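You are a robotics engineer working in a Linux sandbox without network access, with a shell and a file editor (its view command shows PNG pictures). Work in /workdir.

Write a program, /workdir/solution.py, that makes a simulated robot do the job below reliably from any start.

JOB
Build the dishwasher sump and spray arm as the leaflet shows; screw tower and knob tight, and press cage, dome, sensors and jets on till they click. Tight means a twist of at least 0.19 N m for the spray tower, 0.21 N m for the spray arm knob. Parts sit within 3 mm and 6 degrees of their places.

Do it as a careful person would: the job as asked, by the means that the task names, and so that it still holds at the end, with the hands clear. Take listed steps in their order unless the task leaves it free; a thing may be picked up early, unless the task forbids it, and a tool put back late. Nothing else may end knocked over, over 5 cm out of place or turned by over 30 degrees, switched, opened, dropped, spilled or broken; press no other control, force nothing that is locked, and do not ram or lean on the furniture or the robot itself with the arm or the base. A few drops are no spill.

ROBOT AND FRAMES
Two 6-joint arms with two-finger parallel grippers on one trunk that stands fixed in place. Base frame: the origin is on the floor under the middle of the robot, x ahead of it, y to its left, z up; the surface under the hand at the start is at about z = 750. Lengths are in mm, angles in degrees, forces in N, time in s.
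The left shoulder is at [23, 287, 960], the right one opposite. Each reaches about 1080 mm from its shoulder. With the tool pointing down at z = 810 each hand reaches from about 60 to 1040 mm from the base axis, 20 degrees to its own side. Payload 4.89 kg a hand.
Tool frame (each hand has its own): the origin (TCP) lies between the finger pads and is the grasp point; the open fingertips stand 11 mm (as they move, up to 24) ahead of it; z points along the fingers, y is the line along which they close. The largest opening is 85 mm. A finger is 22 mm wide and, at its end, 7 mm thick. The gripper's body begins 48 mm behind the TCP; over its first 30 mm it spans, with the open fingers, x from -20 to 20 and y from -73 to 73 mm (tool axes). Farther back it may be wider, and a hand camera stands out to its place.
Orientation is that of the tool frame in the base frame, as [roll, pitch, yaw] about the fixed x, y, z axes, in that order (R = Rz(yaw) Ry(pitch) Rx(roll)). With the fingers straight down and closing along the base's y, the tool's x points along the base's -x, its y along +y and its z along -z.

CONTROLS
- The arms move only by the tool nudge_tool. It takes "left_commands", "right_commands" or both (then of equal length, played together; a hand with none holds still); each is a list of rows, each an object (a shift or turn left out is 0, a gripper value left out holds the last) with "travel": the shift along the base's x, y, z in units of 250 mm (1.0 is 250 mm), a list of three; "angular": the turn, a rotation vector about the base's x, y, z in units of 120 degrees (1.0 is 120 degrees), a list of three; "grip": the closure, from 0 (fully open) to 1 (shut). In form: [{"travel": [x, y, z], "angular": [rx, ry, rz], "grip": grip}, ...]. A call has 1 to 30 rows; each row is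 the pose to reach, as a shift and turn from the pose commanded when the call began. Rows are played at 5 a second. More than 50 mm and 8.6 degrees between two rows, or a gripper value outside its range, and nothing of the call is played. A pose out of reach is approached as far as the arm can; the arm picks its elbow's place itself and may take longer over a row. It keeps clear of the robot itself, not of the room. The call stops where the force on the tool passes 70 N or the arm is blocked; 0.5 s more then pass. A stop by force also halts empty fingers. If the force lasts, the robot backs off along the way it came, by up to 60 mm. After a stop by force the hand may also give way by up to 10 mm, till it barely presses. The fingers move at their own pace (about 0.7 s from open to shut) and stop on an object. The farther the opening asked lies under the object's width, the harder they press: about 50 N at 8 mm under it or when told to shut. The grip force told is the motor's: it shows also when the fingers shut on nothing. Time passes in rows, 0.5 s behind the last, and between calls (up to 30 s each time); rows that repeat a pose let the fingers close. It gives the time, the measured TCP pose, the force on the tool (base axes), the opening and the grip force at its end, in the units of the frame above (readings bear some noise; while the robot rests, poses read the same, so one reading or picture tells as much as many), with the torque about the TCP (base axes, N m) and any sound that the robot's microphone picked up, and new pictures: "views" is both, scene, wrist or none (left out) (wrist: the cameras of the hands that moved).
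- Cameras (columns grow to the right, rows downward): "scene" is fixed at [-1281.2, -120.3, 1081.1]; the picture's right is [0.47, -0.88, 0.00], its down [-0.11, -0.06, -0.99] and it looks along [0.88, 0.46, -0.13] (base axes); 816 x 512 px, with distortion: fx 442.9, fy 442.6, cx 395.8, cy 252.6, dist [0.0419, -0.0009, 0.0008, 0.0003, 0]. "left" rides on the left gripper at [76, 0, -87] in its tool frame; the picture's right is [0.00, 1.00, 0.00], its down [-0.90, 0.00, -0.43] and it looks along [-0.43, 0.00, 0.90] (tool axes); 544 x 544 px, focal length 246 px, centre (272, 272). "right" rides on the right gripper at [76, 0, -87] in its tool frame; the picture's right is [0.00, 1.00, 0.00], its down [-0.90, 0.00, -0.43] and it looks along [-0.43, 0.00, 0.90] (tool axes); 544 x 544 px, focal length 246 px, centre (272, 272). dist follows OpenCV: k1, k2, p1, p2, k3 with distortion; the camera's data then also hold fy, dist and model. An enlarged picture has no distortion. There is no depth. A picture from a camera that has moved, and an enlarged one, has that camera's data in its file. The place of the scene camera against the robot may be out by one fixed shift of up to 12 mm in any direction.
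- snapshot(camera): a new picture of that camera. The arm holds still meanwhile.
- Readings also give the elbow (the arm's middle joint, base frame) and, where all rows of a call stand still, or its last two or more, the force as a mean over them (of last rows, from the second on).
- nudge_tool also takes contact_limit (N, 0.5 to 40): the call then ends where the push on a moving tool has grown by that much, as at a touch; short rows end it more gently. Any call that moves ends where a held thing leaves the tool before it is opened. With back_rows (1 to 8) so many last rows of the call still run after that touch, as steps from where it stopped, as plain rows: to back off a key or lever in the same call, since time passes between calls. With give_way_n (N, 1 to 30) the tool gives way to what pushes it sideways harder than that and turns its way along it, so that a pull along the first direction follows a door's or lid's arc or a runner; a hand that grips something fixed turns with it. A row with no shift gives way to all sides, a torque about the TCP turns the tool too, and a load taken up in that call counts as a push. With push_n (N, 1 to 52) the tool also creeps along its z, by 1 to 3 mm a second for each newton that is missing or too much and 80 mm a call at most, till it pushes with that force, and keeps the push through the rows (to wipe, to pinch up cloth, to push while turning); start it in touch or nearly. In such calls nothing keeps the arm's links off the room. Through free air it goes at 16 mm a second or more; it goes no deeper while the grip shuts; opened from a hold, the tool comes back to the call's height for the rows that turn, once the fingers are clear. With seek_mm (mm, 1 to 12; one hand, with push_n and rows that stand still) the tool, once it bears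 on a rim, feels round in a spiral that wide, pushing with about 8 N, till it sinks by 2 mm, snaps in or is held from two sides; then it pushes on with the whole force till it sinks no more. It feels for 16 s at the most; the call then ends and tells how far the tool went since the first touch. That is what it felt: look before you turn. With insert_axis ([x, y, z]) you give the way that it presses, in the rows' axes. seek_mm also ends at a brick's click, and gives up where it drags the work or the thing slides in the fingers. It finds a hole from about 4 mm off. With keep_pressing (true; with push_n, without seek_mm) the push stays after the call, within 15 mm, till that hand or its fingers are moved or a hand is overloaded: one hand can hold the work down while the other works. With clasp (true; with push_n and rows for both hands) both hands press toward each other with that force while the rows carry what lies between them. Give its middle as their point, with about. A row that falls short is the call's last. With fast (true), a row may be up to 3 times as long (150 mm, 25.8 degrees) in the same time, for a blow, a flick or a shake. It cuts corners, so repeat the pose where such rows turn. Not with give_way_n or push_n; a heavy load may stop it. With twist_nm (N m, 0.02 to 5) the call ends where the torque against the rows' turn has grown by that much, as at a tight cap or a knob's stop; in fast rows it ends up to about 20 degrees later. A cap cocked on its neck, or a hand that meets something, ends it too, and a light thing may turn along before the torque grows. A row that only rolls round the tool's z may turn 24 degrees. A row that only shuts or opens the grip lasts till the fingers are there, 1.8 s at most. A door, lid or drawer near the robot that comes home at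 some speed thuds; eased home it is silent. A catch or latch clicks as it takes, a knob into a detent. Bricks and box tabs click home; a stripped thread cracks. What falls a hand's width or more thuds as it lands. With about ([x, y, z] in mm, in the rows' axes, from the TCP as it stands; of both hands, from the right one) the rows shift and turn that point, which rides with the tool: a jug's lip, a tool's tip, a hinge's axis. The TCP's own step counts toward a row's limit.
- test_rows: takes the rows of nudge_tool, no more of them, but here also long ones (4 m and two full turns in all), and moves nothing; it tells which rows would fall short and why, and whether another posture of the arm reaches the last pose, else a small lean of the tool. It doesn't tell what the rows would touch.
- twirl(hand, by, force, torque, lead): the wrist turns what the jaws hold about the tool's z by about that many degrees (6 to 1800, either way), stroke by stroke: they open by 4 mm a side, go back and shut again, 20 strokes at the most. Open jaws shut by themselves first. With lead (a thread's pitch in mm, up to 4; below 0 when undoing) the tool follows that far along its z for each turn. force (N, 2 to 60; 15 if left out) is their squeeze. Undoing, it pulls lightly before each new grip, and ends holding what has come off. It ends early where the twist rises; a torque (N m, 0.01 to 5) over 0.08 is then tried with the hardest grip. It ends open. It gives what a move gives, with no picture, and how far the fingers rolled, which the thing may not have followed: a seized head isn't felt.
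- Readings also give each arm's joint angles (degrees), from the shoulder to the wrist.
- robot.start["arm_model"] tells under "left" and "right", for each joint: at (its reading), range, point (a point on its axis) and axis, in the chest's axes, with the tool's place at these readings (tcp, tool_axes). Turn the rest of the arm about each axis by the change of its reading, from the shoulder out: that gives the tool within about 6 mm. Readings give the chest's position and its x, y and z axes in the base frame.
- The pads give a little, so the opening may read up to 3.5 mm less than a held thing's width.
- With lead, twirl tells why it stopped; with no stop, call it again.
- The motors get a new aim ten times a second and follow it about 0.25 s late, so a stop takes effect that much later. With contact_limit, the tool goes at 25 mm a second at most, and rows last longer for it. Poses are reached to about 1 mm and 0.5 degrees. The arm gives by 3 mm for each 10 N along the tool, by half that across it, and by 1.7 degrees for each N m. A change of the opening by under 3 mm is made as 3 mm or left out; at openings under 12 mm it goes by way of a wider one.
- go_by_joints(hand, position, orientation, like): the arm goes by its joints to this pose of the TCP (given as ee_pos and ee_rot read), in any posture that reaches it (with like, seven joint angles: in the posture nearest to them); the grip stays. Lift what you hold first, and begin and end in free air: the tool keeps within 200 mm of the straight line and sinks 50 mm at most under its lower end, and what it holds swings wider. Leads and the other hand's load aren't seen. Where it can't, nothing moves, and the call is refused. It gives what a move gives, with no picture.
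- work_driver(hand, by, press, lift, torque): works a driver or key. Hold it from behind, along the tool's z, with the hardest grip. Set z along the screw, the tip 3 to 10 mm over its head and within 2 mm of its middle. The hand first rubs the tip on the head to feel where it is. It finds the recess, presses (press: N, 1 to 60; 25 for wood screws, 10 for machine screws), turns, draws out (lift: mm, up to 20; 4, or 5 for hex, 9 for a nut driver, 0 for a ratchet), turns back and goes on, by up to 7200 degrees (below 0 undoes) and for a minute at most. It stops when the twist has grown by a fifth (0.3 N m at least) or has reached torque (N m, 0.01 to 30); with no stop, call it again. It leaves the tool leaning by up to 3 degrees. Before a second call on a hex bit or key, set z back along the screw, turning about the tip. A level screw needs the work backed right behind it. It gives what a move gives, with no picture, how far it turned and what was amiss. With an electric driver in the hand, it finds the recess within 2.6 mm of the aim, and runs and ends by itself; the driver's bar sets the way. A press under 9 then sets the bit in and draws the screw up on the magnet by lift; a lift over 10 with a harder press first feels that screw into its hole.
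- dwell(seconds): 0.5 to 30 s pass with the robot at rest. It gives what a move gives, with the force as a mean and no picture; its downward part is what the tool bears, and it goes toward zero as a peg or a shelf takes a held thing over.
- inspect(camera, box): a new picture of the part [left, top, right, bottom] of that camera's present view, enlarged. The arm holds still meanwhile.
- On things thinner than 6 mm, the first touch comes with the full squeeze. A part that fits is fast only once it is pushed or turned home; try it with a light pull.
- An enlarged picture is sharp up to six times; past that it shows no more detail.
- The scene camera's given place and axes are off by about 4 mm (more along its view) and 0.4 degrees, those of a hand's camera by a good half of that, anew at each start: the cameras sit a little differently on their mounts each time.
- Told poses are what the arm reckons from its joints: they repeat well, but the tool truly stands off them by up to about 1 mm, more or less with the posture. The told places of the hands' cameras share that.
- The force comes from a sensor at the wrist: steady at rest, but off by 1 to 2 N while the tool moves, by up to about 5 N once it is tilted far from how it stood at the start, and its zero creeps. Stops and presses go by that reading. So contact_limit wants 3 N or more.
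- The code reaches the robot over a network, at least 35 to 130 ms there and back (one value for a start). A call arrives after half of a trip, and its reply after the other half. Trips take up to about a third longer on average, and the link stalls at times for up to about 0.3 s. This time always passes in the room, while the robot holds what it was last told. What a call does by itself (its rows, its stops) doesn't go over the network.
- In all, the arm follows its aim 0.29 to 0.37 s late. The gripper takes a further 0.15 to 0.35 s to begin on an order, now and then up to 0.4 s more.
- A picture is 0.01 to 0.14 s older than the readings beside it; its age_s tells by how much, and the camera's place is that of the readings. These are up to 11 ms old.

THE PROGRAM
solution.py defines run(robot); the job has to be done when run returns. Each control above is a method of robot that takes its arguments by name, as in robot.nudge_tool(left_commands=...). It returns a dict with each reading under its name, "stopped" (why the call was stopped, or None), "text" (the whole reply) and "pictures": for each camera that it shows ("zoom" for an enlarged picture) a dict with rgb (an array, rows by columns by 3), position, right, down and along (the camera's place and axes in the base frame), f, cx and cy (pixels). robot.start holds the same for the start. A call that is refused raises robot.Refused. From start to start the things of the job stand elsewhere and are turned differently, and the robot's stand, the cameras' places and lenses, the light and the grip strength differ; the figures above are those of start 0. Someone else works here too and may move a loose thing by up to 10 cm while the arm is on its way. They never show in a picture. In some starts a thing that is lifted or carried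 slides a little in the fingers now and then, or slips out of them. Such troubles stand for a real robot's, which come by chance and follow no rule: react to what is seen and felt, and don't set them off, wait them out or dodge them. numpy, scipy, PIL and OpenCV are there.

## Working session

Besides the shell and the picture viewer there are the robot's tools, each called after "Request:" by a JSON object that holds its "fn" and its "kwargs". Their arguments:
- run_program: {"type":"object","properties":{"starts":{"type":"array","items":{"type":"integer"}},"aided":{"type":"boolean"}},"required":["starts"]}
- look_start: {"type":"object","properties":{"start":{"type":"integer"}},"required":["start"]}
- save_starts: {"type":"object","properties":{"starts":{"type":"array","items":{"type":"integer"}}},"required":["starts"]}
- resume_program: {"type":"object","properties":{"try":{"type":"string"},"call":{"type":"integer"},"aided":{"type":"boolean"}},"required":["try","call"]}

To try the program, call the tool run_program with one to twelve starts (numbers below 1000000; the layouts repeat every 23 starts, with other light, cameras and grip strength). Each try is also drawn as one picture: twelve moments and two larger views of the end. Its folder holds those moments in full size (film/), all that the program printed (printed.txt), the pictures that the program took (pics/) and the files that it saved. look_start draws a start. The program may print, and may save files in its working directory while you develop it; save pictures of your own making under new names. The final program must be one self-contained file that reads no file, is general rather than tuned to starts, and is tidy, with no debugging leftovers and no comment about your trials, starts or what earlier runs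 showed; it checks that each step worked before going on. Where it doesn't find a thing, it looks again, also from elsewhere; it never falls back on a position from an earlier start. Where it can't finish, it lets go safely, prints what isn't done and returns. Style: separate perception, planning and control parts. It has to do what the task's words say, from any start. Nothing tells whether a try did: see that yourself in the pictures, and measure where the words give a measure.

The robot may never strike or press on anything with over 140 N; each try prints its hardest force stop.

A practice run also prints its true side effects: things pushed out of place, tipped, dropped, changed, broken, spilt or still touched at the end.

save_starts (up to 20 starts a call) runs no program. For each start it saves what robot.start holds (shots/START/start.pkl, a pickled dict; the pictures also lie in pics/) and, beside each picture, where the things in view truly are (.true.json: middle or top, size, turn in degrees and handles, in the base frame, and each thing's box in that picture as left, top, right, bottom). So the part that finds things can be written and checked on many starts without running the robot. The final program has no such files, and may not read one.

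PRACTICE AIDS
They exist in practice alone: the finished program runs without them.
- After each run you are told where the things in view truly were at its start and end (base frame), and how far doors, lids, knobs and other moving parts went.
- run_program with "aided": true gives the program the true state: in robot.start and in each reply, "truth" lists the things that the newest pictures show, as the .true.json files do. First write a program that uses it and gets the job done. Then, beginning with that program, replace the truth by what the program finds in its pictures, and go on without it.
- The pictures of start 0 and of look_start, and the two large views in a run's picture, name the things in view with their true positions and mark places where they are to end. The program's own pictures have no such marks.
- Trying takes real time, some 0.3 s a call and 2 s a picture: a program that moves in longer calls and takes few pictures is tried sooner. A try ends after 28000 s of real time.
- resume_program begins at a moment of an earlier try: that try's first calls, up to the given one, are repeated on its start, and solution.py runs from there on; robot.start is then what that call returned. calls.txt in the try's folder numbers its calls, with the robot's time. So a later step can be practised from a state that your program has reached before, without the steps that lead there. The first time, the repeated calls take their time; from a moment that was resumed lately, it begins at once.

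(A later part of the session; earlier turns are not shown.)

Request:
{"fn": "run_program", "kwargs": {"starts": [160,161,162,163,164,165,166,167,168,169,170,171], "aided": true}}

```text
start 160: the program ran to its end; ended at 2739 s after 1149 calls; force stops 0; side effects: su thermistor on the floor; su coarse on the floor; picture: runs/038_start160/film.png
truly, at the start (base frame, mm): sump housing middle [644.0, -48.0, 784.0], turned -134.0 degrees; check ball middle [847.0, 154.0, 767.0], turned 30.0 degrees; overfill float middle [902.0, 201.0, 768.0], turned 130.0 degrees; sump screen middle [875.0, 80.0, 765.0], turned -45.0 degrees; diverter disc middle [339.0, -240.0, 769.0], turned -176.0 degrees; fine filter middle [519.0, -277.0, 775.0], turned -133.0 degrees; coarse filter middle [431.0, -333.0, 782.0], turned -115.0 degrees; arm bearing ring middle [492.0, -189.0, 762.0], turned -133.0 degrees; lower spray arm middle [764.0, -173.0, 761.0], turned -135.0 degrees; ball cage middle [808.0, 191.0, 770.0], turned -17.0 degrees; float dome middle [736.0, 117.0, 775.0], turned -77.0 degrees; turbidity sensor middle [463.0, -115.0, 773.0], turned -133.0 degrees; heat sensor middle [408.0, -173.0, 770.0], turned -133.0 degrees; spray tower middle [575.0, -217.0, 797.0], turned -133.0 degrees; spray arm knob middle [436.0, -248.0, 766.0], turned -133.0 degrees; blue spray jet middle [874.0, 233.0, 765.0], turned -140.0 degrees
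truly, at the end (base frame, mm): sump housing middle [644.0, -48.0, 784.0], turned -135.0 degrees; check ball middle [720.0, -28.0, 803.0], turned -28.0 degrees; overfill float middle [678.0, 17.0, 807.0], turned 84.0 degrees; sump screen middle [630.0, -35.0, 793.0], turned -135.0 degrees; fine filter middle [604.0, -9.0, 803.0], turned -91.0 degrees; lower spray arm middle [659.0, -63.0, 861.0], turned 46.0 degrees; ball cage middle [720.0, -27.0, 806.0], turned -18.0 degrees; float dome middle [677.0, 18.0, 808.0], turned -107.0 degrees; turbidity sensor middle [625.0, -124.0, 804.0], turned -135.0 degrees; spray tower middle [660.0, -63.0, 838.0], turned 80.0 degrees; spray arm knob middle [660.0, -63.0, 877.0], turned -4.0 degrees; blue spray jet middle [593.0, -132.0, 872.0], turned 56.0 degrees; blue spray jet middle [725.0, 5.0, 872.0], turned -44.0 degrees; orange spray jet middle [537.0, -189.0, 873.0], turned 97.0 degrees; orange spray jet middle [781.0, 63.0, 872.0], turned -64.0 degrees; filter parts board middle [468.0, -229.0, 757.0], turned -133.0 degrees
SKIPPED heat sensor heat sensor went wrong 6 times
SKIPPED coarse filter the coarse filter is nowhere to be seen
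Not done: heat sensor, coarse filter.
calls 1149 t 2739.2 cpu 612

start 161: the program ran to its end; ended at 1946 s after 847 calls; force stops 0; side effects: su dome on the floor; picture: runs/038_start161/film.png
truly, at the start (base frame, mm): sump housing middle [681.0, -22.0, 784.0], turned -135.0 degrees; check ball middle [903.0, 281.0, 767.0], turned -25.0 degrees; overfill float middle [796.0, 199.0, 768.0], turned -135.0 degrees; sump screen middle [911.0, 116.0, 765.0], turned -45.0 degrees; diverter disc middle [395.0, -224.0, 769.0], turned 107.0 degrees; fine filter middle [551.0, -255.0, 775.0], turned -135.0 degrees; coarse filter middle [487.0, -329.0, 782.0], turned 90.0 degrees; arm bearing ring middle [515.0, -151.0, 762.0], turned -34.0 degrees; lower spray arm middle [799.0, -137.0, 761.0], turned -135.0 degrees; ball cage middle [881.0, 195.0, 770.0], turned -72.0 degrees; float dome middle [752.0, 155.0, 775.0], turned -135.0 degrees; turbidity sensor middle [472.0, -112.0, 773.0], turned -179.0 degrees; heat sensor middle [310.0, -189.0, 762.0], turned 137.0 degrees; spray tower middle [609.0, -197.0, 797.0], turned -135.0 degrees; spray arm knob middle [491.0, -204.0, 766.0], turned 65.0 degrees; blue spray jet middle [844.0, 168.0, 765.0], turned 54.0 degrees
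truly, at the end (base frame, mm): sump housing middle [681.0, -22.0, 784.0], turned -135.0 degrees; overfill float middle [716.0, 43.0, 807.0], turned -97.0 degrees; sump screen middle [668.0, -9.0, 793.0], turned -135.0 degrees; fine filter middle [642.0, 19.0, 803.0], turned -67.0 degrees; coarse filter middle [642.0, 18.0, 814.0], turned -136.0 degrees; arm bearing ring middle [696.0, -38.0, 847.0], turned -35.0 degrees; lower spray arm middle [806.0, -136.0, 760.0], turned -136.0 degrees; ball cage middle [757.0, -3.0, 806.0], turned -71.0 degrees; float dome middle [629.0, 397.0, 17.0], turned 145.0 degrees; turbidity sensor middle [661.0, -98.0, 804.0], turned -135.0 degrees; heat sensor middle [616.0, -58.0, 800.0], turned 44.0 degrees; spray tower middle [696.0, -38.0, 838.0], turned 81.0 degrees; spray arm knob middle [491.0, -204.0, 766.0], turned 65.0 degrees; blue spray jet middle [844.0, 168.0, 765.0], turned 54.0 degrees; blue spray jet middle [846.0, 290.0, 765.0], turned -42.0 degrees; orange spray jet middle [926.0, 162.0, 765.0], turned -135.0 degrees
SKIPPED dome the dome is nowhere to be seen
Stopped: the spray arm is nowhere to be seen.
Not done: dome, spray arm, knob, orange jet, orange jet, blue jet, blue jet.
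calls 847 t 1946.4 cpu 580

start 162: the program ran to its end; ended at 2347 s after 1148 calls; force stops 0; side effects: none; picture: runs/038_start162/film.png
truly, at the start (base frame, mm): sump housing middle [614.0, 48.0, 784.0], turned -135.0 degrees; check ball middle [900.0, 271.0, 767.0], turned 103.0 degrees; overfill float middle [735.0, 284.0, 768.0], turned -147.0 degrees; sump screen middle [830.0, 179.0, 765.0], turned -57.0 degrees; diverter disc middle [315.0, -161.0, 769.0], turned 147.0 degrees; fine filter middle [481.0, -184.0, 775.0], turned -135.0 degrees; coarse filter middle [423.0, -242.0, 782.0], turned -135.0 degrees; arm bearing ring middle [457.0, -95.0, 762.0], turned -135.0 degrees; lower spray arm middle [728.0, -67.0, 761.0], turned -135.0 degrees; ball cage middle [782.0, 339.0, 770.0], turned 157.0 degrees; float dome middle [683.0, 250.0, 775.0], turned -147.0 degrees; turbidity sensor middle [343.0, -115.0, 773.0], turned -125.0 degrees; heat sensor middle [305.0, -55.0, 759.0], turned 168.0 degrees; spray tower middle [539.0, -126.0, 797.0], turned -135.0 degrees; spray arm knob middle [399.0, -153.0, 766.0], turned -135.0 degrees; blue spray jet middle [861.0, 323.0, 765.0], turned 28.0 degrees
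truly, at the end (base frame, mm): sump housing middle [614.0, 48.0, 784.0], turned -135.0 degrees; check ball middle [690.0, 67.0, 803.0], turned -94.0 degrees; overfill float middle [648.0, 112.0, 807.0], turned -148.0 degrees; sump screen middle [601.0, 60.0, 793.0], turned -135.0 degrees; coarse filter middle [575.0, 87.0, 814.0], turned 45.0 degrees; lower spray arm middle [629.0, 32.0, 861.0], turned 46.0 degrees; ball cage middle [690.0, 67.0, 806.0], turned -18.0 degrees; float dome middle [648.0, 112.0, 808.0], turned -178.0 degrees; turbidity sensor middle [594.0, -29.0, 804.0], turned -134.0 degrees; heat sensor middle [549.0, 11.0, 800.0], turned 45.0 degrees; spray tower middle [629.0, 32.0, 838.0], turned 88.0 degrees; blue spray jet middle [695.0, 99.0, 874.0], turned 29.0 degrees; blue spray jet middle [582.0, 155.0, 758.0], turned -75.0 degrees; orange spray jet middle [752.0, 156.0, 874.0], turned 86.0 degrees; orange spray jet middle [506.0, -94.0, 874.0], turned 131.0 degrees; filter parts board middle [431.0, -134.0, 757.0], turned -135.0 degrees
Stopped: blue jet went wrong 6 times.
Not done: orange jet, orange jet, blue jet, blue jet.
calls 1148 t 2346.7 cpu 394

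start 163: the program ran to its end; ended at 1913 s after 825 calls; force stops 0; side effects: none; picture: runs/038_start163/film.png
truly, at the start (base frame, mm): sump housing middle [600.0, 57.0, 784.0], turned -138.0 degrees; check ball middle [902.0, 283.0, 767.0], turned 74.0 degrees; overfill float middle [716.0, 272.0, 768.0], turned -75.0 degrees; sump screen middle [840.0, 187.0, 765.0], turned -45.0 degrees; diverter disc middle [320.0, -136.0, 769.0], turned -135.0 degrees; fine filter middle [481.0, -184.0, 775.0], turned -135.0 degrees; coarse filter middle [423.0, -242.0, 782.0], turned -135.0 degrees; arm bearing ring middle [457.0, -95.0, 762.0], turned -135.0 degrees; lower spray arm middle [722.0, -77.0, 761.0], turned -134.0 degrees; ball cage middle [768.0, 312.0, 770.0], turned -135.0 degrees; float dome middle [682.0, 226.0, 775.0], turned -135.0 degrees; turbidity sensor middle [430.0, -20.0, 773.0], turned -135.0 degrees; heat sensor middle [373.0, -76.0, 770.0], turned -135.0 degrees; spray tower middle [539.0, -126.0, 797.0], turned -135.0 degrees; spray arm knob middle [372.0, -191.0, 766.0], turned -20.0 degrees; blue spray jet middle [731.0, 348.0, 757.0], turned -56.0 degrees
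truly, at the end (base frame, mm): sump housing middle [600.0, 55.0, 784.0], turned -139.0 degrees; check ball middle [678.0, 69.0, 803.0], turned -17.0 degrees; overfill float middle [638.0, 118.0, 807.0], turned -77.0 degrees; sump screen middle [588.0, 69.0, 793.0], turned -139.0 degrees; fine filter middle [563.0, 96.0, 803.0], turned -138.0 degrees; coarse filter middle [635.0, -345.0, 775.0], turned 53.0 degrees; arm bearing ring middle [615.0, 39.0, 847.0], turned -134.0 degrees; lower spray arm middle [675.0, 9.0, 809.0], turned -92.0 degrees; ball cage middle [677.0, 70.0, 806.0], turned -136.0 degrees; float dome middle [638.0, 118.0, 808.0], turned -166.0 degrees; turbidity sensor middle [447.0, -63.0, 773.0], turned 144.0 degrees; heat sensor middle [533.0, 23.0, 800.0], turned -138.0 degrees; spray tower middle [614.0, 39.0, 838.0], turned 91.0 degrees; spray arm knob middle [372.0, -191.0, 766.0], turned -20.0 degrees; blue spray jet middle [731.0, 348.0, 757.0], turned -56.0 degrees; blue spray jet middle [796.0, 273.0, 765.0], turned 1.0 degrees
SKIPPED turbidity sensor turbidity sensor went wrong 6 times
SKIPPED coarse filter the coarse filter is nowhere to be seen
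Stopped: spray arm went wrong 6 times.
Not done: turbidity sensor, coarse filter, spray arm, knob, orange jet, orange jet, blue jet, blue jet.
calls 825 t 1912.7 cpu 528

start 164: the program ran to its end; ended at 2440 s after 1215 calls; force stops 0; side effects: none; picture: runs/038_start164/film.png
truly, at the start (base frame, mm): sump housing middle [612.0, -12.0, 784.0], turned -135.0 degrees; check ball middle [815.0, 305.0, 767.0], turned -34.0 degrees; overfill float middle [726.0, 199.0, 768.0], turned -135.0 degrees; sump screen middle [840.0, 116.0, 765.0], turned -45.0 degrees; diverter disc middle [315.0, -192.0, 769.0], turned -24.0 degrees; fine filter middle [481.0, -255.0, 775.0], turned -135.0 degrees; coarse filter middle [423.0, -313.0, 782.0], turned -135.0 degrees; arm bearing ring middle [377.0, -178.0, 762.0], turned 136.0 degrees; lower spray arm middle [723.0, -142.0, 761.0], turned -135.0 degrees; ball cage middle [758.0, 260.0, 770.0], turned -117.0 degrees; float dome middle [682.0, 155.0, 775.0], turned -135.0 degrees; turbidity sensor middle [352.0, -98.0, 766.0], turned -78.0 degrees; heat sensor middle [472.0, -356.0, 759.0], turned -65.0 degrees; spray tower middle [539.0, -197.0, 797.0], turned -135.0 degrees; spray arm knob middle [399.0, -224.0, 766.0], turned -135.0 degrees; blue spray jet middle [828.0, 264.0, 765.0], turned -56.0 degrees
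truly, at the end (base frame, mm): sump housing middle [612.0, -12.0, 784.0], turned -135.0 degrees; overfill float middle [646.0, 52.0, 807.0], turned -119.0 degrees; sump screen middle [598.0, 1.0, 793.0], turned -135.0 degrees; diverter disc middle [627.0, -28.0, 811.0], turned -136.0 degrees; fine filter middle [573.0, 28.0, 803.0], turned -135.0 degrees; coarse filter middle [572.0, 27.0, 814.0], turned -134.0 degrees; arm bearing ring middle [628.0, -28.0, 847.0], turned 104.0 degrees; lower spray arm middle [627.0, -28.0, 861.0], turned 46.0 degrees; ball cage middle [688.0, 8.0, 806.0], turned -72.0 degrees; float dome middle [645.0, 53.0, 808.0], turned 117.0 degrees; turbidity sensor middle [592.0, -89.0, 804.0], turned -137.0 degrees; heat sensor middle [547.0, -49.0, 800.0], turned -136.0 degrees; spray tower middle [627.0, -28.0, 838.0], turned 82.0 degrees; spray arm knob middle [627.0, -28.0, 877.0], turned -42.0 degrees; blue spray jet middle [561.0, -96.0, 874.0], turned -176.0 degrees; blue spray jet middle [665.0, 78.0, 757.0], turned 66.0 degrees
Stopped: blue jet went wrong 6 times.
Not done: orange jet, orange jet, blue jet, blue jet.
calls 1215 t 2439.5 cpu 425

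start 165: the program ran to its end; ended at 1541 s after 762 calls; force stops 0; side effects: none; picture: runs/038_start165/film.png
truly, at the start (base frame, mm): sump housing middle [651.0, 89.0, 784.0], turned -134.0 degrees; check ball middle [853.0, 365.0, 767.0], turned -157.0 degrees; overfill float middle [742.0, 316.0, 768.0], turned 122.0 degrees; sump screen middle [875.0, 222.0, 765.0], turned -45.0 degrees; diverter disc middle [361.0, -77.0, 769.0], turned -143.0 degrees; fine filter middle [516.0, -149.0, 775.0], turned -135.0 degrees; coarse filter middle [458.0, -207.0, 782.0], turned -135.0 degrees; arm bearing ring middle [492.0, -60.0, 762.0], turned -135.0 degrees; lower spray arm middle [764.0, -31.0, 761.0], turned -135.0 degrees; ball cage middle [803.0, 348.0, 770.0], turned -135.0 degrees; float dome middle [766.0, 235.0, 775.0], turned 139.0 degrees; turbidity sensor middle [465.0, 15.0, 773.0], turned -135.0 degrees; heat sensor middle [411.0, 40.0, 759.0], turned 163.0 degrees; spray tower middle [574.0, -91.0, 797.0], turned -135.0 degrees; spray arm knob middle [433.0, -140.0, 766.0], turned -94.0 degrees; blue spray jet middle [930.0, 310.0, 765.0], turned 131.0 degrees
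truly, at the end (base frame, mm): 
Stopped: spray arm went wrong 6 times.
Not done: spray arm, knob, orange jet, orange jet, blue jet, blue jet.
calls 762 t 1541.2 cpu 313

start 166: the program ran to its end; ended at 2131 s after 1018 calls; force stops 0; side effects: none; picture: runs/038_start166/film.png
truly, at the start (base frame, mm): sump housing middle [686.0, 60.0, 784.0], turned -135.0 degrees; check ball middle [915.0, 343.0, 767.0], turned -69.0 degrees; overfill float middle [876.0, 258.0, 768.0], turned 165.0 degrees; sump screen middle [911.0, 187.0, 765.0], turned -45.0 degrees; diverter disc middle [391.0, -112.0, 769.0], turned -21.0 degrees; fine filter middle [552.0, -185.0, 775.0], turned -135.0 degrees; coarse filter middle [495.0, -243.0, 782.0], turned -135.0 degrees; arm bearing ring middle [528.0, -96.0, 762.0], turned -135.0 degrees; lower spray arm middle [787.0, -93.0, 761.0], turned -136.0 degrees; ball cage middle [792.0, 294.0, 770.0], turned 75.0 degrees; float dome middle [752.0, 226.0, 775.0], turned -135.0 degrees; turbidity sensor middle [500.0, -21.0, 773.0], turned -135.0 degrees; heat sensor middle [453.0, 7.0, 759.0], turned 124.0 degrees; spray tower middle [610.0, -126.0, 797.0], turned -135.0 degrees; spray arm knob middle [478.0, -117.0, 766.0], turned 33.0 degrees; blue spray jet middle [859.0, 314.0, 765.0], turned -143.0 degrees
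truly, at the end (base frame, mm): sump housing middle [692.0, 64.0, 784.0], turned -149.0 degrees; check ball middle [771.0, 66.0, 803.0], turned -169.0 degrees; overfill float middle [741.0, 120.0, 807.0], turned 155.0 degrees; sump screen middle [682.0, 80.0, 793.0], turned -149.0 degrees; diverter disc middle [704.0, 46.0, 811.0], turned -149.0 degrees; fine filter middle [663.0, 112.0, 803.0], turned -149.0 degrees; coarse filter middle [662.0, 111.0, 814.0], turned 32.0 degrees; arm bearing ring middle [704.0, 46.0, 847.0], turned -174.0 degrees; lower spray arm middle [704.0, 45.0, 861.0], turned 36.0 degrees; ball cage middle [771.0, 65.0, 806.0], turned 65.0 degrees; float dome middle [741.0, 119.0, 808.0], turned 94.0 degrees; turbidity sensor middle [654.0, -5.0, 804.0], turned -149.0 degrees; heat sensor middle [620.0, 45.0, 800.0], turned -151.0 degrees; spray tower middle [704.0, 46.0, 838.0], turned 56.0 degrees; spray arm knob middle [704.0, 46.0, 877.0], turned 126.0 degrees; blue spray jet middle [782.0, 100.0, 873.0], turned -64.0 degrees
All parts are fitted.
calls 1018 t 2131.2 cpu 342

start 167: the program ran to its end; ended at 2412 s after 1126 calls; force stops 0; side effects: su coarse on the floor; picture: runs/038_start167/film.png
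truly, at the start (base frame, mm): sump housing middle [637.0, 158.0, 784.0], turned -137.0 degrees; check ball middle [867.0, 458.0, 767.0], turned 10.0 degrees; overfill float middle [949.0, 369.0, 768.0], turned -3.0 degrees; sump screen middle [870.0, 296.0, 765.0], turned -45.0 degrees; diverter disc middle [361.0, -47.0, 769.0], turned 66.0 degrees; fine filter middle [506.0, -69.0, 775.0], turned 80.0 degrees; coarse filter middle [445.0, -148.0, 782.0], turned 165.0 degrees; arm bearing ring middle [430.0, 18.0, 762.0], turned 50.0 degrees; lower spray arm middle [745.0, 12.0, 761.0], turned -134.0 degrees; ball cage middle [778.0, 424.0, 770.0], turned 125.0 degrees; float dome middle [712.0, 335.0, 775.0], turned -135.0 degrees; turbidity sensor middle [470.0, 67.0, 773.0], turned 77.0 degrees; heat sensor middle [366.0, 18.0, 767.0], turned -152.0 degrees; spray tower middle [574.0, -20.0, 797.0], turned -135.0 degrees; spray arm knob middle [434.0, -47.0, 766.0], turned -135.0 degrees; blue spray jet middle [728.0, 381.0, 765.0], turned -94.0 degrees
truly, at the end (base frame, mm): sump housing middle [656.0, 135.0, 784.0], turned -154.0 degrees; check ball middle [735.0, 130.0, 803.0], turned -96.0 degrees; overfill float middle [681.0, 206.0, 798.0], turned -47.0 degrees; sump screen middle [648.0, 152.0, 793.0], turned -153.0 degrees; fine filter middle [631.0, 185.0, 803.0], turned 80.0 degrees; lower spray arm middle [666.0, 115.0, 861.0], turned -147.0 degrees; ball cage middle [735.0, 129.0, 806.0], turned 109.0 degrees; float dome middle [709.0, 186.0, 808.0], turned 140.0 degrees; turbidity sensor middle [613.0, 69.0, 804.0], turned 27.0 degrees; heat sensor middle [583.0, 121.0, 800.0], turned 25.0 degrees; spray tower middle [666.0, 115.0, 838.0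], turned 77.0 degrees; spray arm knob middle [666.0, 115.0, 877.0], turned -36.0 degrees; blue spray jet middle [746.0, 166.0, 873.0], turned -37.0 degrees; blue spray jet middle [586.0, 64.0, 873.0], turned 50.0 degrees; orange spray jet middle [813.0, 209.0, 873.0], turned -121.0 degrees; orange spray jet middle [518.0, 21.0, 873.0], turned -128.0 degrees
SKIPPED float float went wrong 6 times
SKIPPED coarse filter the coarse filter is nowhere to be seen
Not done: float, coarse filter.
calls 1126 t 2412.3 cpu 462

start 168: the program ran to its end; ended at 2379 s after 1139 calls; force stops 0; side effects: none; picture: runs/038_start168/film.png
truly, at the start (base frame, mm): sump housing middle [706.0, 26.0, 784.0], turned -133.0 degrees; check ball middle [1002.0, 245.0, 767.0], turned -16.0 degrees; overfill float middle [832.0, 235.0, 768.0], turned -135.0 degrees; sump screen middle [946.0, 151.0, 765.0], turned -45.0 degrees; diverter disc middle [437.0, -151.0, 769.0], turned -15.0 degrees; fine filter middle [573.0, -199.0, 775.0], turned 136.0 degrees; coarse filter middle [542.0, -284.0, 782.0], turned -42.0 degrees; arm bearing ring middle [561.0, -116.0, 762.0], turned -152.0 degrees; lower spray arm middle [871.0, -77.0, 761.0], turned -135.0 degrees; ball cage middle [874.0, 277.0, 770.0], turned -135.0 degrees; float dome middle [788.0, 191.0, 775.0], turned -135.0 degrees; turbidity sensor middle [513.0, -86.0, 773.0], turned -13.0 degrees; heat sensor middle [631.0, -225.0, 767.0], turned -97.0 degrees; spray tower middle [645.0, -161.0, 797.0], turned -135.0 degrees; spray arm knob middle [505.0, -188.0, 766.0], turned -135.0 degrees; blue spray jet middle [891.0, 334.0, 765.0], turned -140.0 degrees
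truly, at the end (base frame, mm): sump housing middle [706.0, 26.0, 784.0], turned -134.0 degrees; check ball middle [783.0, 47.0, 803.0], turned 73.0 degrees; overfill float middle [740.0, 91.0, 807.0], turned -137.0 degrees; sump screen middle [693.0, 39.0, 793.0], turned -134.0 degrees; diverter disc middle [723.0, 10.0, 811.0], turned -134.0 degrees; fine filter middle [667.0, 65.0, 803.0], turned -145.0 degrees; coarse filter middle [667.0, 65.0, 815.0], turned 46.0 degrees; arm bearing ring middle [722.0, 10.0, 847.0], turned 173.0 degrees; lower spray arm middle [722.0, 10.0, 861.0], turned 47.0 degrees; ball cage middle [782.0, 47.0, 806.0], turned -136.0 degrees; float dome middle [739.0, 91.0, 808.0], turned -121.0 degrees; turbidity sensor middle [688.0, -51.0, 804.0], turned 46.0 degrees; heat sensor middle [642.0, -12.0, 800.0], turned -134.0 degrees; spray tower middle [722.0, 10.0, 838.0], turned 80.0 degrees; spray arm knob middle [722.0, 10.0, 877.0], turned 104.0 degrees; blue spray jet middle [658.0, -60.0, 873.0], turned 130.0 degrees
All parts are fitted.
calls 1139 t 2379.4 cpu 465

start 169: the program ran to its end; ended at 2103 s after 1060 calls; force stops 0; side effects: none; picture: runs/038_start169/film.png
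truly, at the start (base frame, mm): sump housing middle [614.0, 48.0, 784.0], turned -135.0 degrees; check ball middle [791.0, 372.0, 767.0], turned -142.0 degrees; overfill float middle [736.0, 279.0, 768.0], turned 130.0 degrees; sump screen middle [840.0, 187.0, 765.0], turned -45.0 degrees; diverter disc middle [316.0, -158.0, 769.0], turned -24.0 degrees; fine filter middle [481.0, -184.0, 775.0], turned -135.0 degrees; coarse filter middle [423.0, -242.0, 782.0], turned -135.0 degrees; arm bearing ring middle [457.0, -95.0, 762.0], turned -135.0 degrees; lower spray arm middle [728.0, -67.0, 761.0], turned -135.0 degrees; ball cage middle [768.0, 312.0, 770.0], turned -135.0 degrees; float dome middle [682.0, 226.0, 775.0], turned -135.0 degrees; turbidity sensor middle [430.0, -20.0, 773.0], turned -135.0 degrees; heat sensor middle [334.0, -37.0, 759.0], turned 96.0 degrees; spray tower middle [539.0, -126.0, 797.0], turned -135.0 degrees; spray arm knob middle [378.0, -134.0, 766.0], turned 94.0 degrees; blue spray jet middle [825.0, 327.0, 765.0], turned 137.0 degrees
truly, at the end (base frame, mm): sump housing middle [619.0, 52.0, 784.0], turned -149.0 degrees; check ball middle [697.0, 53.0, 803.0], turned 163.0 degrees; overfill float middle [667.0, 107.0, 807.0], turned 158.0 degrees; sump screen middle [609.0, 68.0, 793.0], turned -149.0 degrees; fine filter middle [590.0, 100.0, 803.0], turned -148.0 degrees; coarse filter middle [590.0, 99.0, 814.0], turned 31.0 degrees; lower spray arm middle [630.0, 34.0, 861.0], turned 31.0 degrees; ball cage middle [698.0, 52.0, 806.0], turned -149.0 degrees; float dome middle [668.0, 107.0, 808.0], turned -179.0 degrees; turbidity sensor middle [581.0, -17.0, 804.0], turned 29.0 degrees; heat sensor middle [547.0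, 33.0, 800.0], turned 31.0 degrees; spray tower middle [630.0, 33.0, 838.0], turned 74.0 degrees; spray arm knob middle [630.0, 33.0, 877.0], turned -144.0 degrees; blue spray jet middle [548.0, -15.0, 873.0], turned 33.0 degrees; blue spray jet middle [711.0, 82.0, 872.0], turned -60.0 degrees; orange spray jet middle [479.0, -55.0, 873.0], turned 101.0 degrees
All parts are fitted.
calls 1060 t 2103.1 cpu 414

start 170: the program ran to its end; ended at 2053 s after 934 calls; force stops 0; side effects: none; picture: runs/038_start170/film.png
truly, at the start (base frame, mm): sump housing middle [645.0, -64.0, 784.0], turned -135.0 degrees; check ball middle [944.0, 181.0, 767.0], turned 134.0 degrees; overfill float middle [739.0, 169.0, 768.0], turned 87.0 degrees; sump screen middle [884.0, 90.0, 765.0], turned -33.0 degrees; diverter disc middle [355.0, -242.0, 769.0], turned -135.0 degrees; fine filter middle [526.0, -300.0, 775.0], turned 154.0 degrees; coarse filter middle [410.0, -283.0, 782.0], turned -45.0 degrees; arm bearing ring middle [492.0, -201.0, 762.0], turned -135.0 degrees; lower spray arm middle [764.0, -173.0, 761.0], turned -135.0 degrees; ball cage middle [787.0, 198.0, 770.0], turned -123.0 degrees; float dome middle [721.0, 96.0, 775.0], turned -123.0 degrees; turbidity sensor middle [456.0, -148.0, 773.0], turned -3.0 degrees; heat sensor middle [409.0, -183.0, 770.0], turned -135.0 degrees; spray tower middle [574.0, -232.0, 797.0], turned -135.0 degrees; spray arm knob middle [445.0, -230.0, 766.0], turned 136.0 degrees; blue spray jet middle [862.0, 236.0, 765.0], turned -173.0 degrees
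truly, at the end (base frame, mm): sump housing middle [645.0, -64.0, 784.0], turned -135.0 degrees; check ball middle [721.0, -45.0, 803.0], turned 61.0 degrees; overfill float middle [679.0, 1.0, 807.0], turned 87.0 degrees; sump screen middle [631.0, -51.0, 793.0], turned -135.0 degrees; diverter disc middle [661.0, -79.0, 811.0], turned -135.0 degrees; fine filter middle [606.0, -25.0, 803.0], turned 109.0 degrees; coarse filter middle [606.0, -25.0, 814.0], turned 46.0 degrees; arm bearing ring middle [621.0, -97.0, 792.0], turned -119.0 degrees; lower spray arm middle [661.0, -80.0, 853.0], turned 45.0 degrees; ball cage middle [721.0, -44.0, 806.0], turned -123.0 degrees; float dome middle [679.0, 1.0, 808.0], turned -118.0 degrees; turbidity sensor middle [626.0, -141.0, 804.0], turned 46.0 degrees; heat sensor middle [580.0, -101.0, 800.0], turned -135.0 degrees; spray tower middle [661.0, -80.0, 838.0], turned 78.0 degrees; spray arm knob middle [661.0, -80.0, 877.0], turned -18.0 degrees; blue spray jet middle [594.0, -146.0, 865.0], turned -9.0 degrees
SKIPPED ball ball went wrong 6 times
SKIPPED bearing ring bearing ring went wrong 6 times
Not done: ball, bearing ring.
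calls 934 t 2052.9 cpu 503

start 171: the program ran to its end; ended at 2353 s after 1119 calls; force stops 0; side effects: none; picture: runs/038_start171/film.png
truly, at the start (base frame, mm): sump housing middle [589.0, 80.0, 784.0], turned -132.0 degrees; check ball middle [771.0, 412.0, 767.0], turned 31.0 degrees; overfill float middle [682.0, 290.0, 768.0], turned 127.0 degrees; sump screen middle [806.0, 220.0, 765.0], turned -45.0 degrees; diverter disc middle [255.0, -104.0, 769.0], turned 75.0 degrees; fine filter middle [340.0, -132.0, 775.0], turned -25.0 degrees; coarse filter middle [388.0, -223.0, 782.0], turned -161.0 degrees; arm bearing ring middle [421.0, -59.0, 762.0], turned -135.0 degrees; lower spray arm middle [693.0, -31.0, 761.0], turned -135.0 degrees; ball cage middle [724.0, 330.0, 770.0], turned 63.0 degrees; float dome middle [648.0, 259.0, 775.0], turned -135.0 degrees; turbidity sensor middle [385.0, -16.0, 773.0], turned 136.0 degrees; heat sensor middle [308.0, 22.0, 762.0], turned 137.0 degrees; spray tower middle [503.0, -91.0, 797.0], turned -135.0 degrees; spray arm knob middle [369.0, -71.0, 766.0], turned 48.0 degrees; blue spray jet middle [795.0, 365.0, 765.0], turned -48.0 degrees
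truly, at the end (base frame, mm): sump housing middle [596.0, 85.0, 784.0], turned -148.0 degrees; check ball middle [676.0, 86.0, 803.0], turned -113.0 degrees; overfill float middle [643.0, 141.0, 807.0], turned 97.0 degrees; sump screen middle [586.0, 101.0, 793.0], turned -147.0 degrees; fine filter middle [567.0, 132.0, 803.0], turned -116.0 degrees; coarse filter middle [568.0, 132.0, 814.0], turned -147.0 degrees; lower spray arm middle [608.0, 66.0, 861.0], turned 38.0 degrees; ball cage middle [675.0, 88.0, 806.0], turned 77.0 degrees; float dome middle [644.0, 141.0, 808.0], turned -157.0 degrees; turbidity sensor middle [560.0, 15.0, 804.0], turned 33.0 degrees; heat sensor middle [525.0, 63.0, 800.0], turned 31.0 degrees; spray tower middle [608.0, 66.0, 838.0], turned 124.0 degrees; spray arm knob middle [608.0, 66.0, 877.0], turned 140.0 degrees; blue spray jet middle [683.0, 124.0, 873.0], turned 61.0 degrees; blue spray jet middle [533.0, 8.0, 873.0], turned 124.0 degrees; orange spray jet middle [747.0, 173.0, 873.0], turned -176.0 degrees
All parts are fitted.
calls 1119 t 2352.6 cpu 556
```

```bash
cd /workdir; ls; wc -l src/*
```

```text
__pycache__
build.py
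dev.py
dev_log.py
ed.py
exp1.py
exp10.py
exp11.py
exp12.py
exp2.py
exp3.py
exp4.py
exp5.py
exp6.py
exp7.py
exp8.py
exp9.py
exp_drop.py
exph.py
fit_h.py
fitdev.py
geo.py
mont.py
pics
runs
shots
show.py
solution.py
src
start0
t1.py
t10.py
t11.py
t12.py
t13.py
t14.py
t15.py
t16.py
t17.py
t18.py
t19.py
t2.py
t20.py
t21.py
t22.py
t23.py
t24.py
t25.py
t26.py
t27.py
t28.py
t29.py
t3.py
t30.py
t31.py
t32.py
t33.py
t34.py
t35.py
t36.py
t37.py
t38.py
t39.py
t4.py
t40.py
t41.py
t42.py
t43.py
t44.py
t45.py
t46.py
t47.py
t48.py
t49.py
t5.py
t50.py
t51.py
t6.py
t7.py
t8.py
t9.py
tmp
truth.py
vis.py
   304 src/a_geometry.py
   191 src/b_models.py
   531 src/c_perception.py
   247 src/d_scene.py
   395 src/e_planning.py
   579 src/f_control.py
   272 src/g_job.py
  2519 total
```

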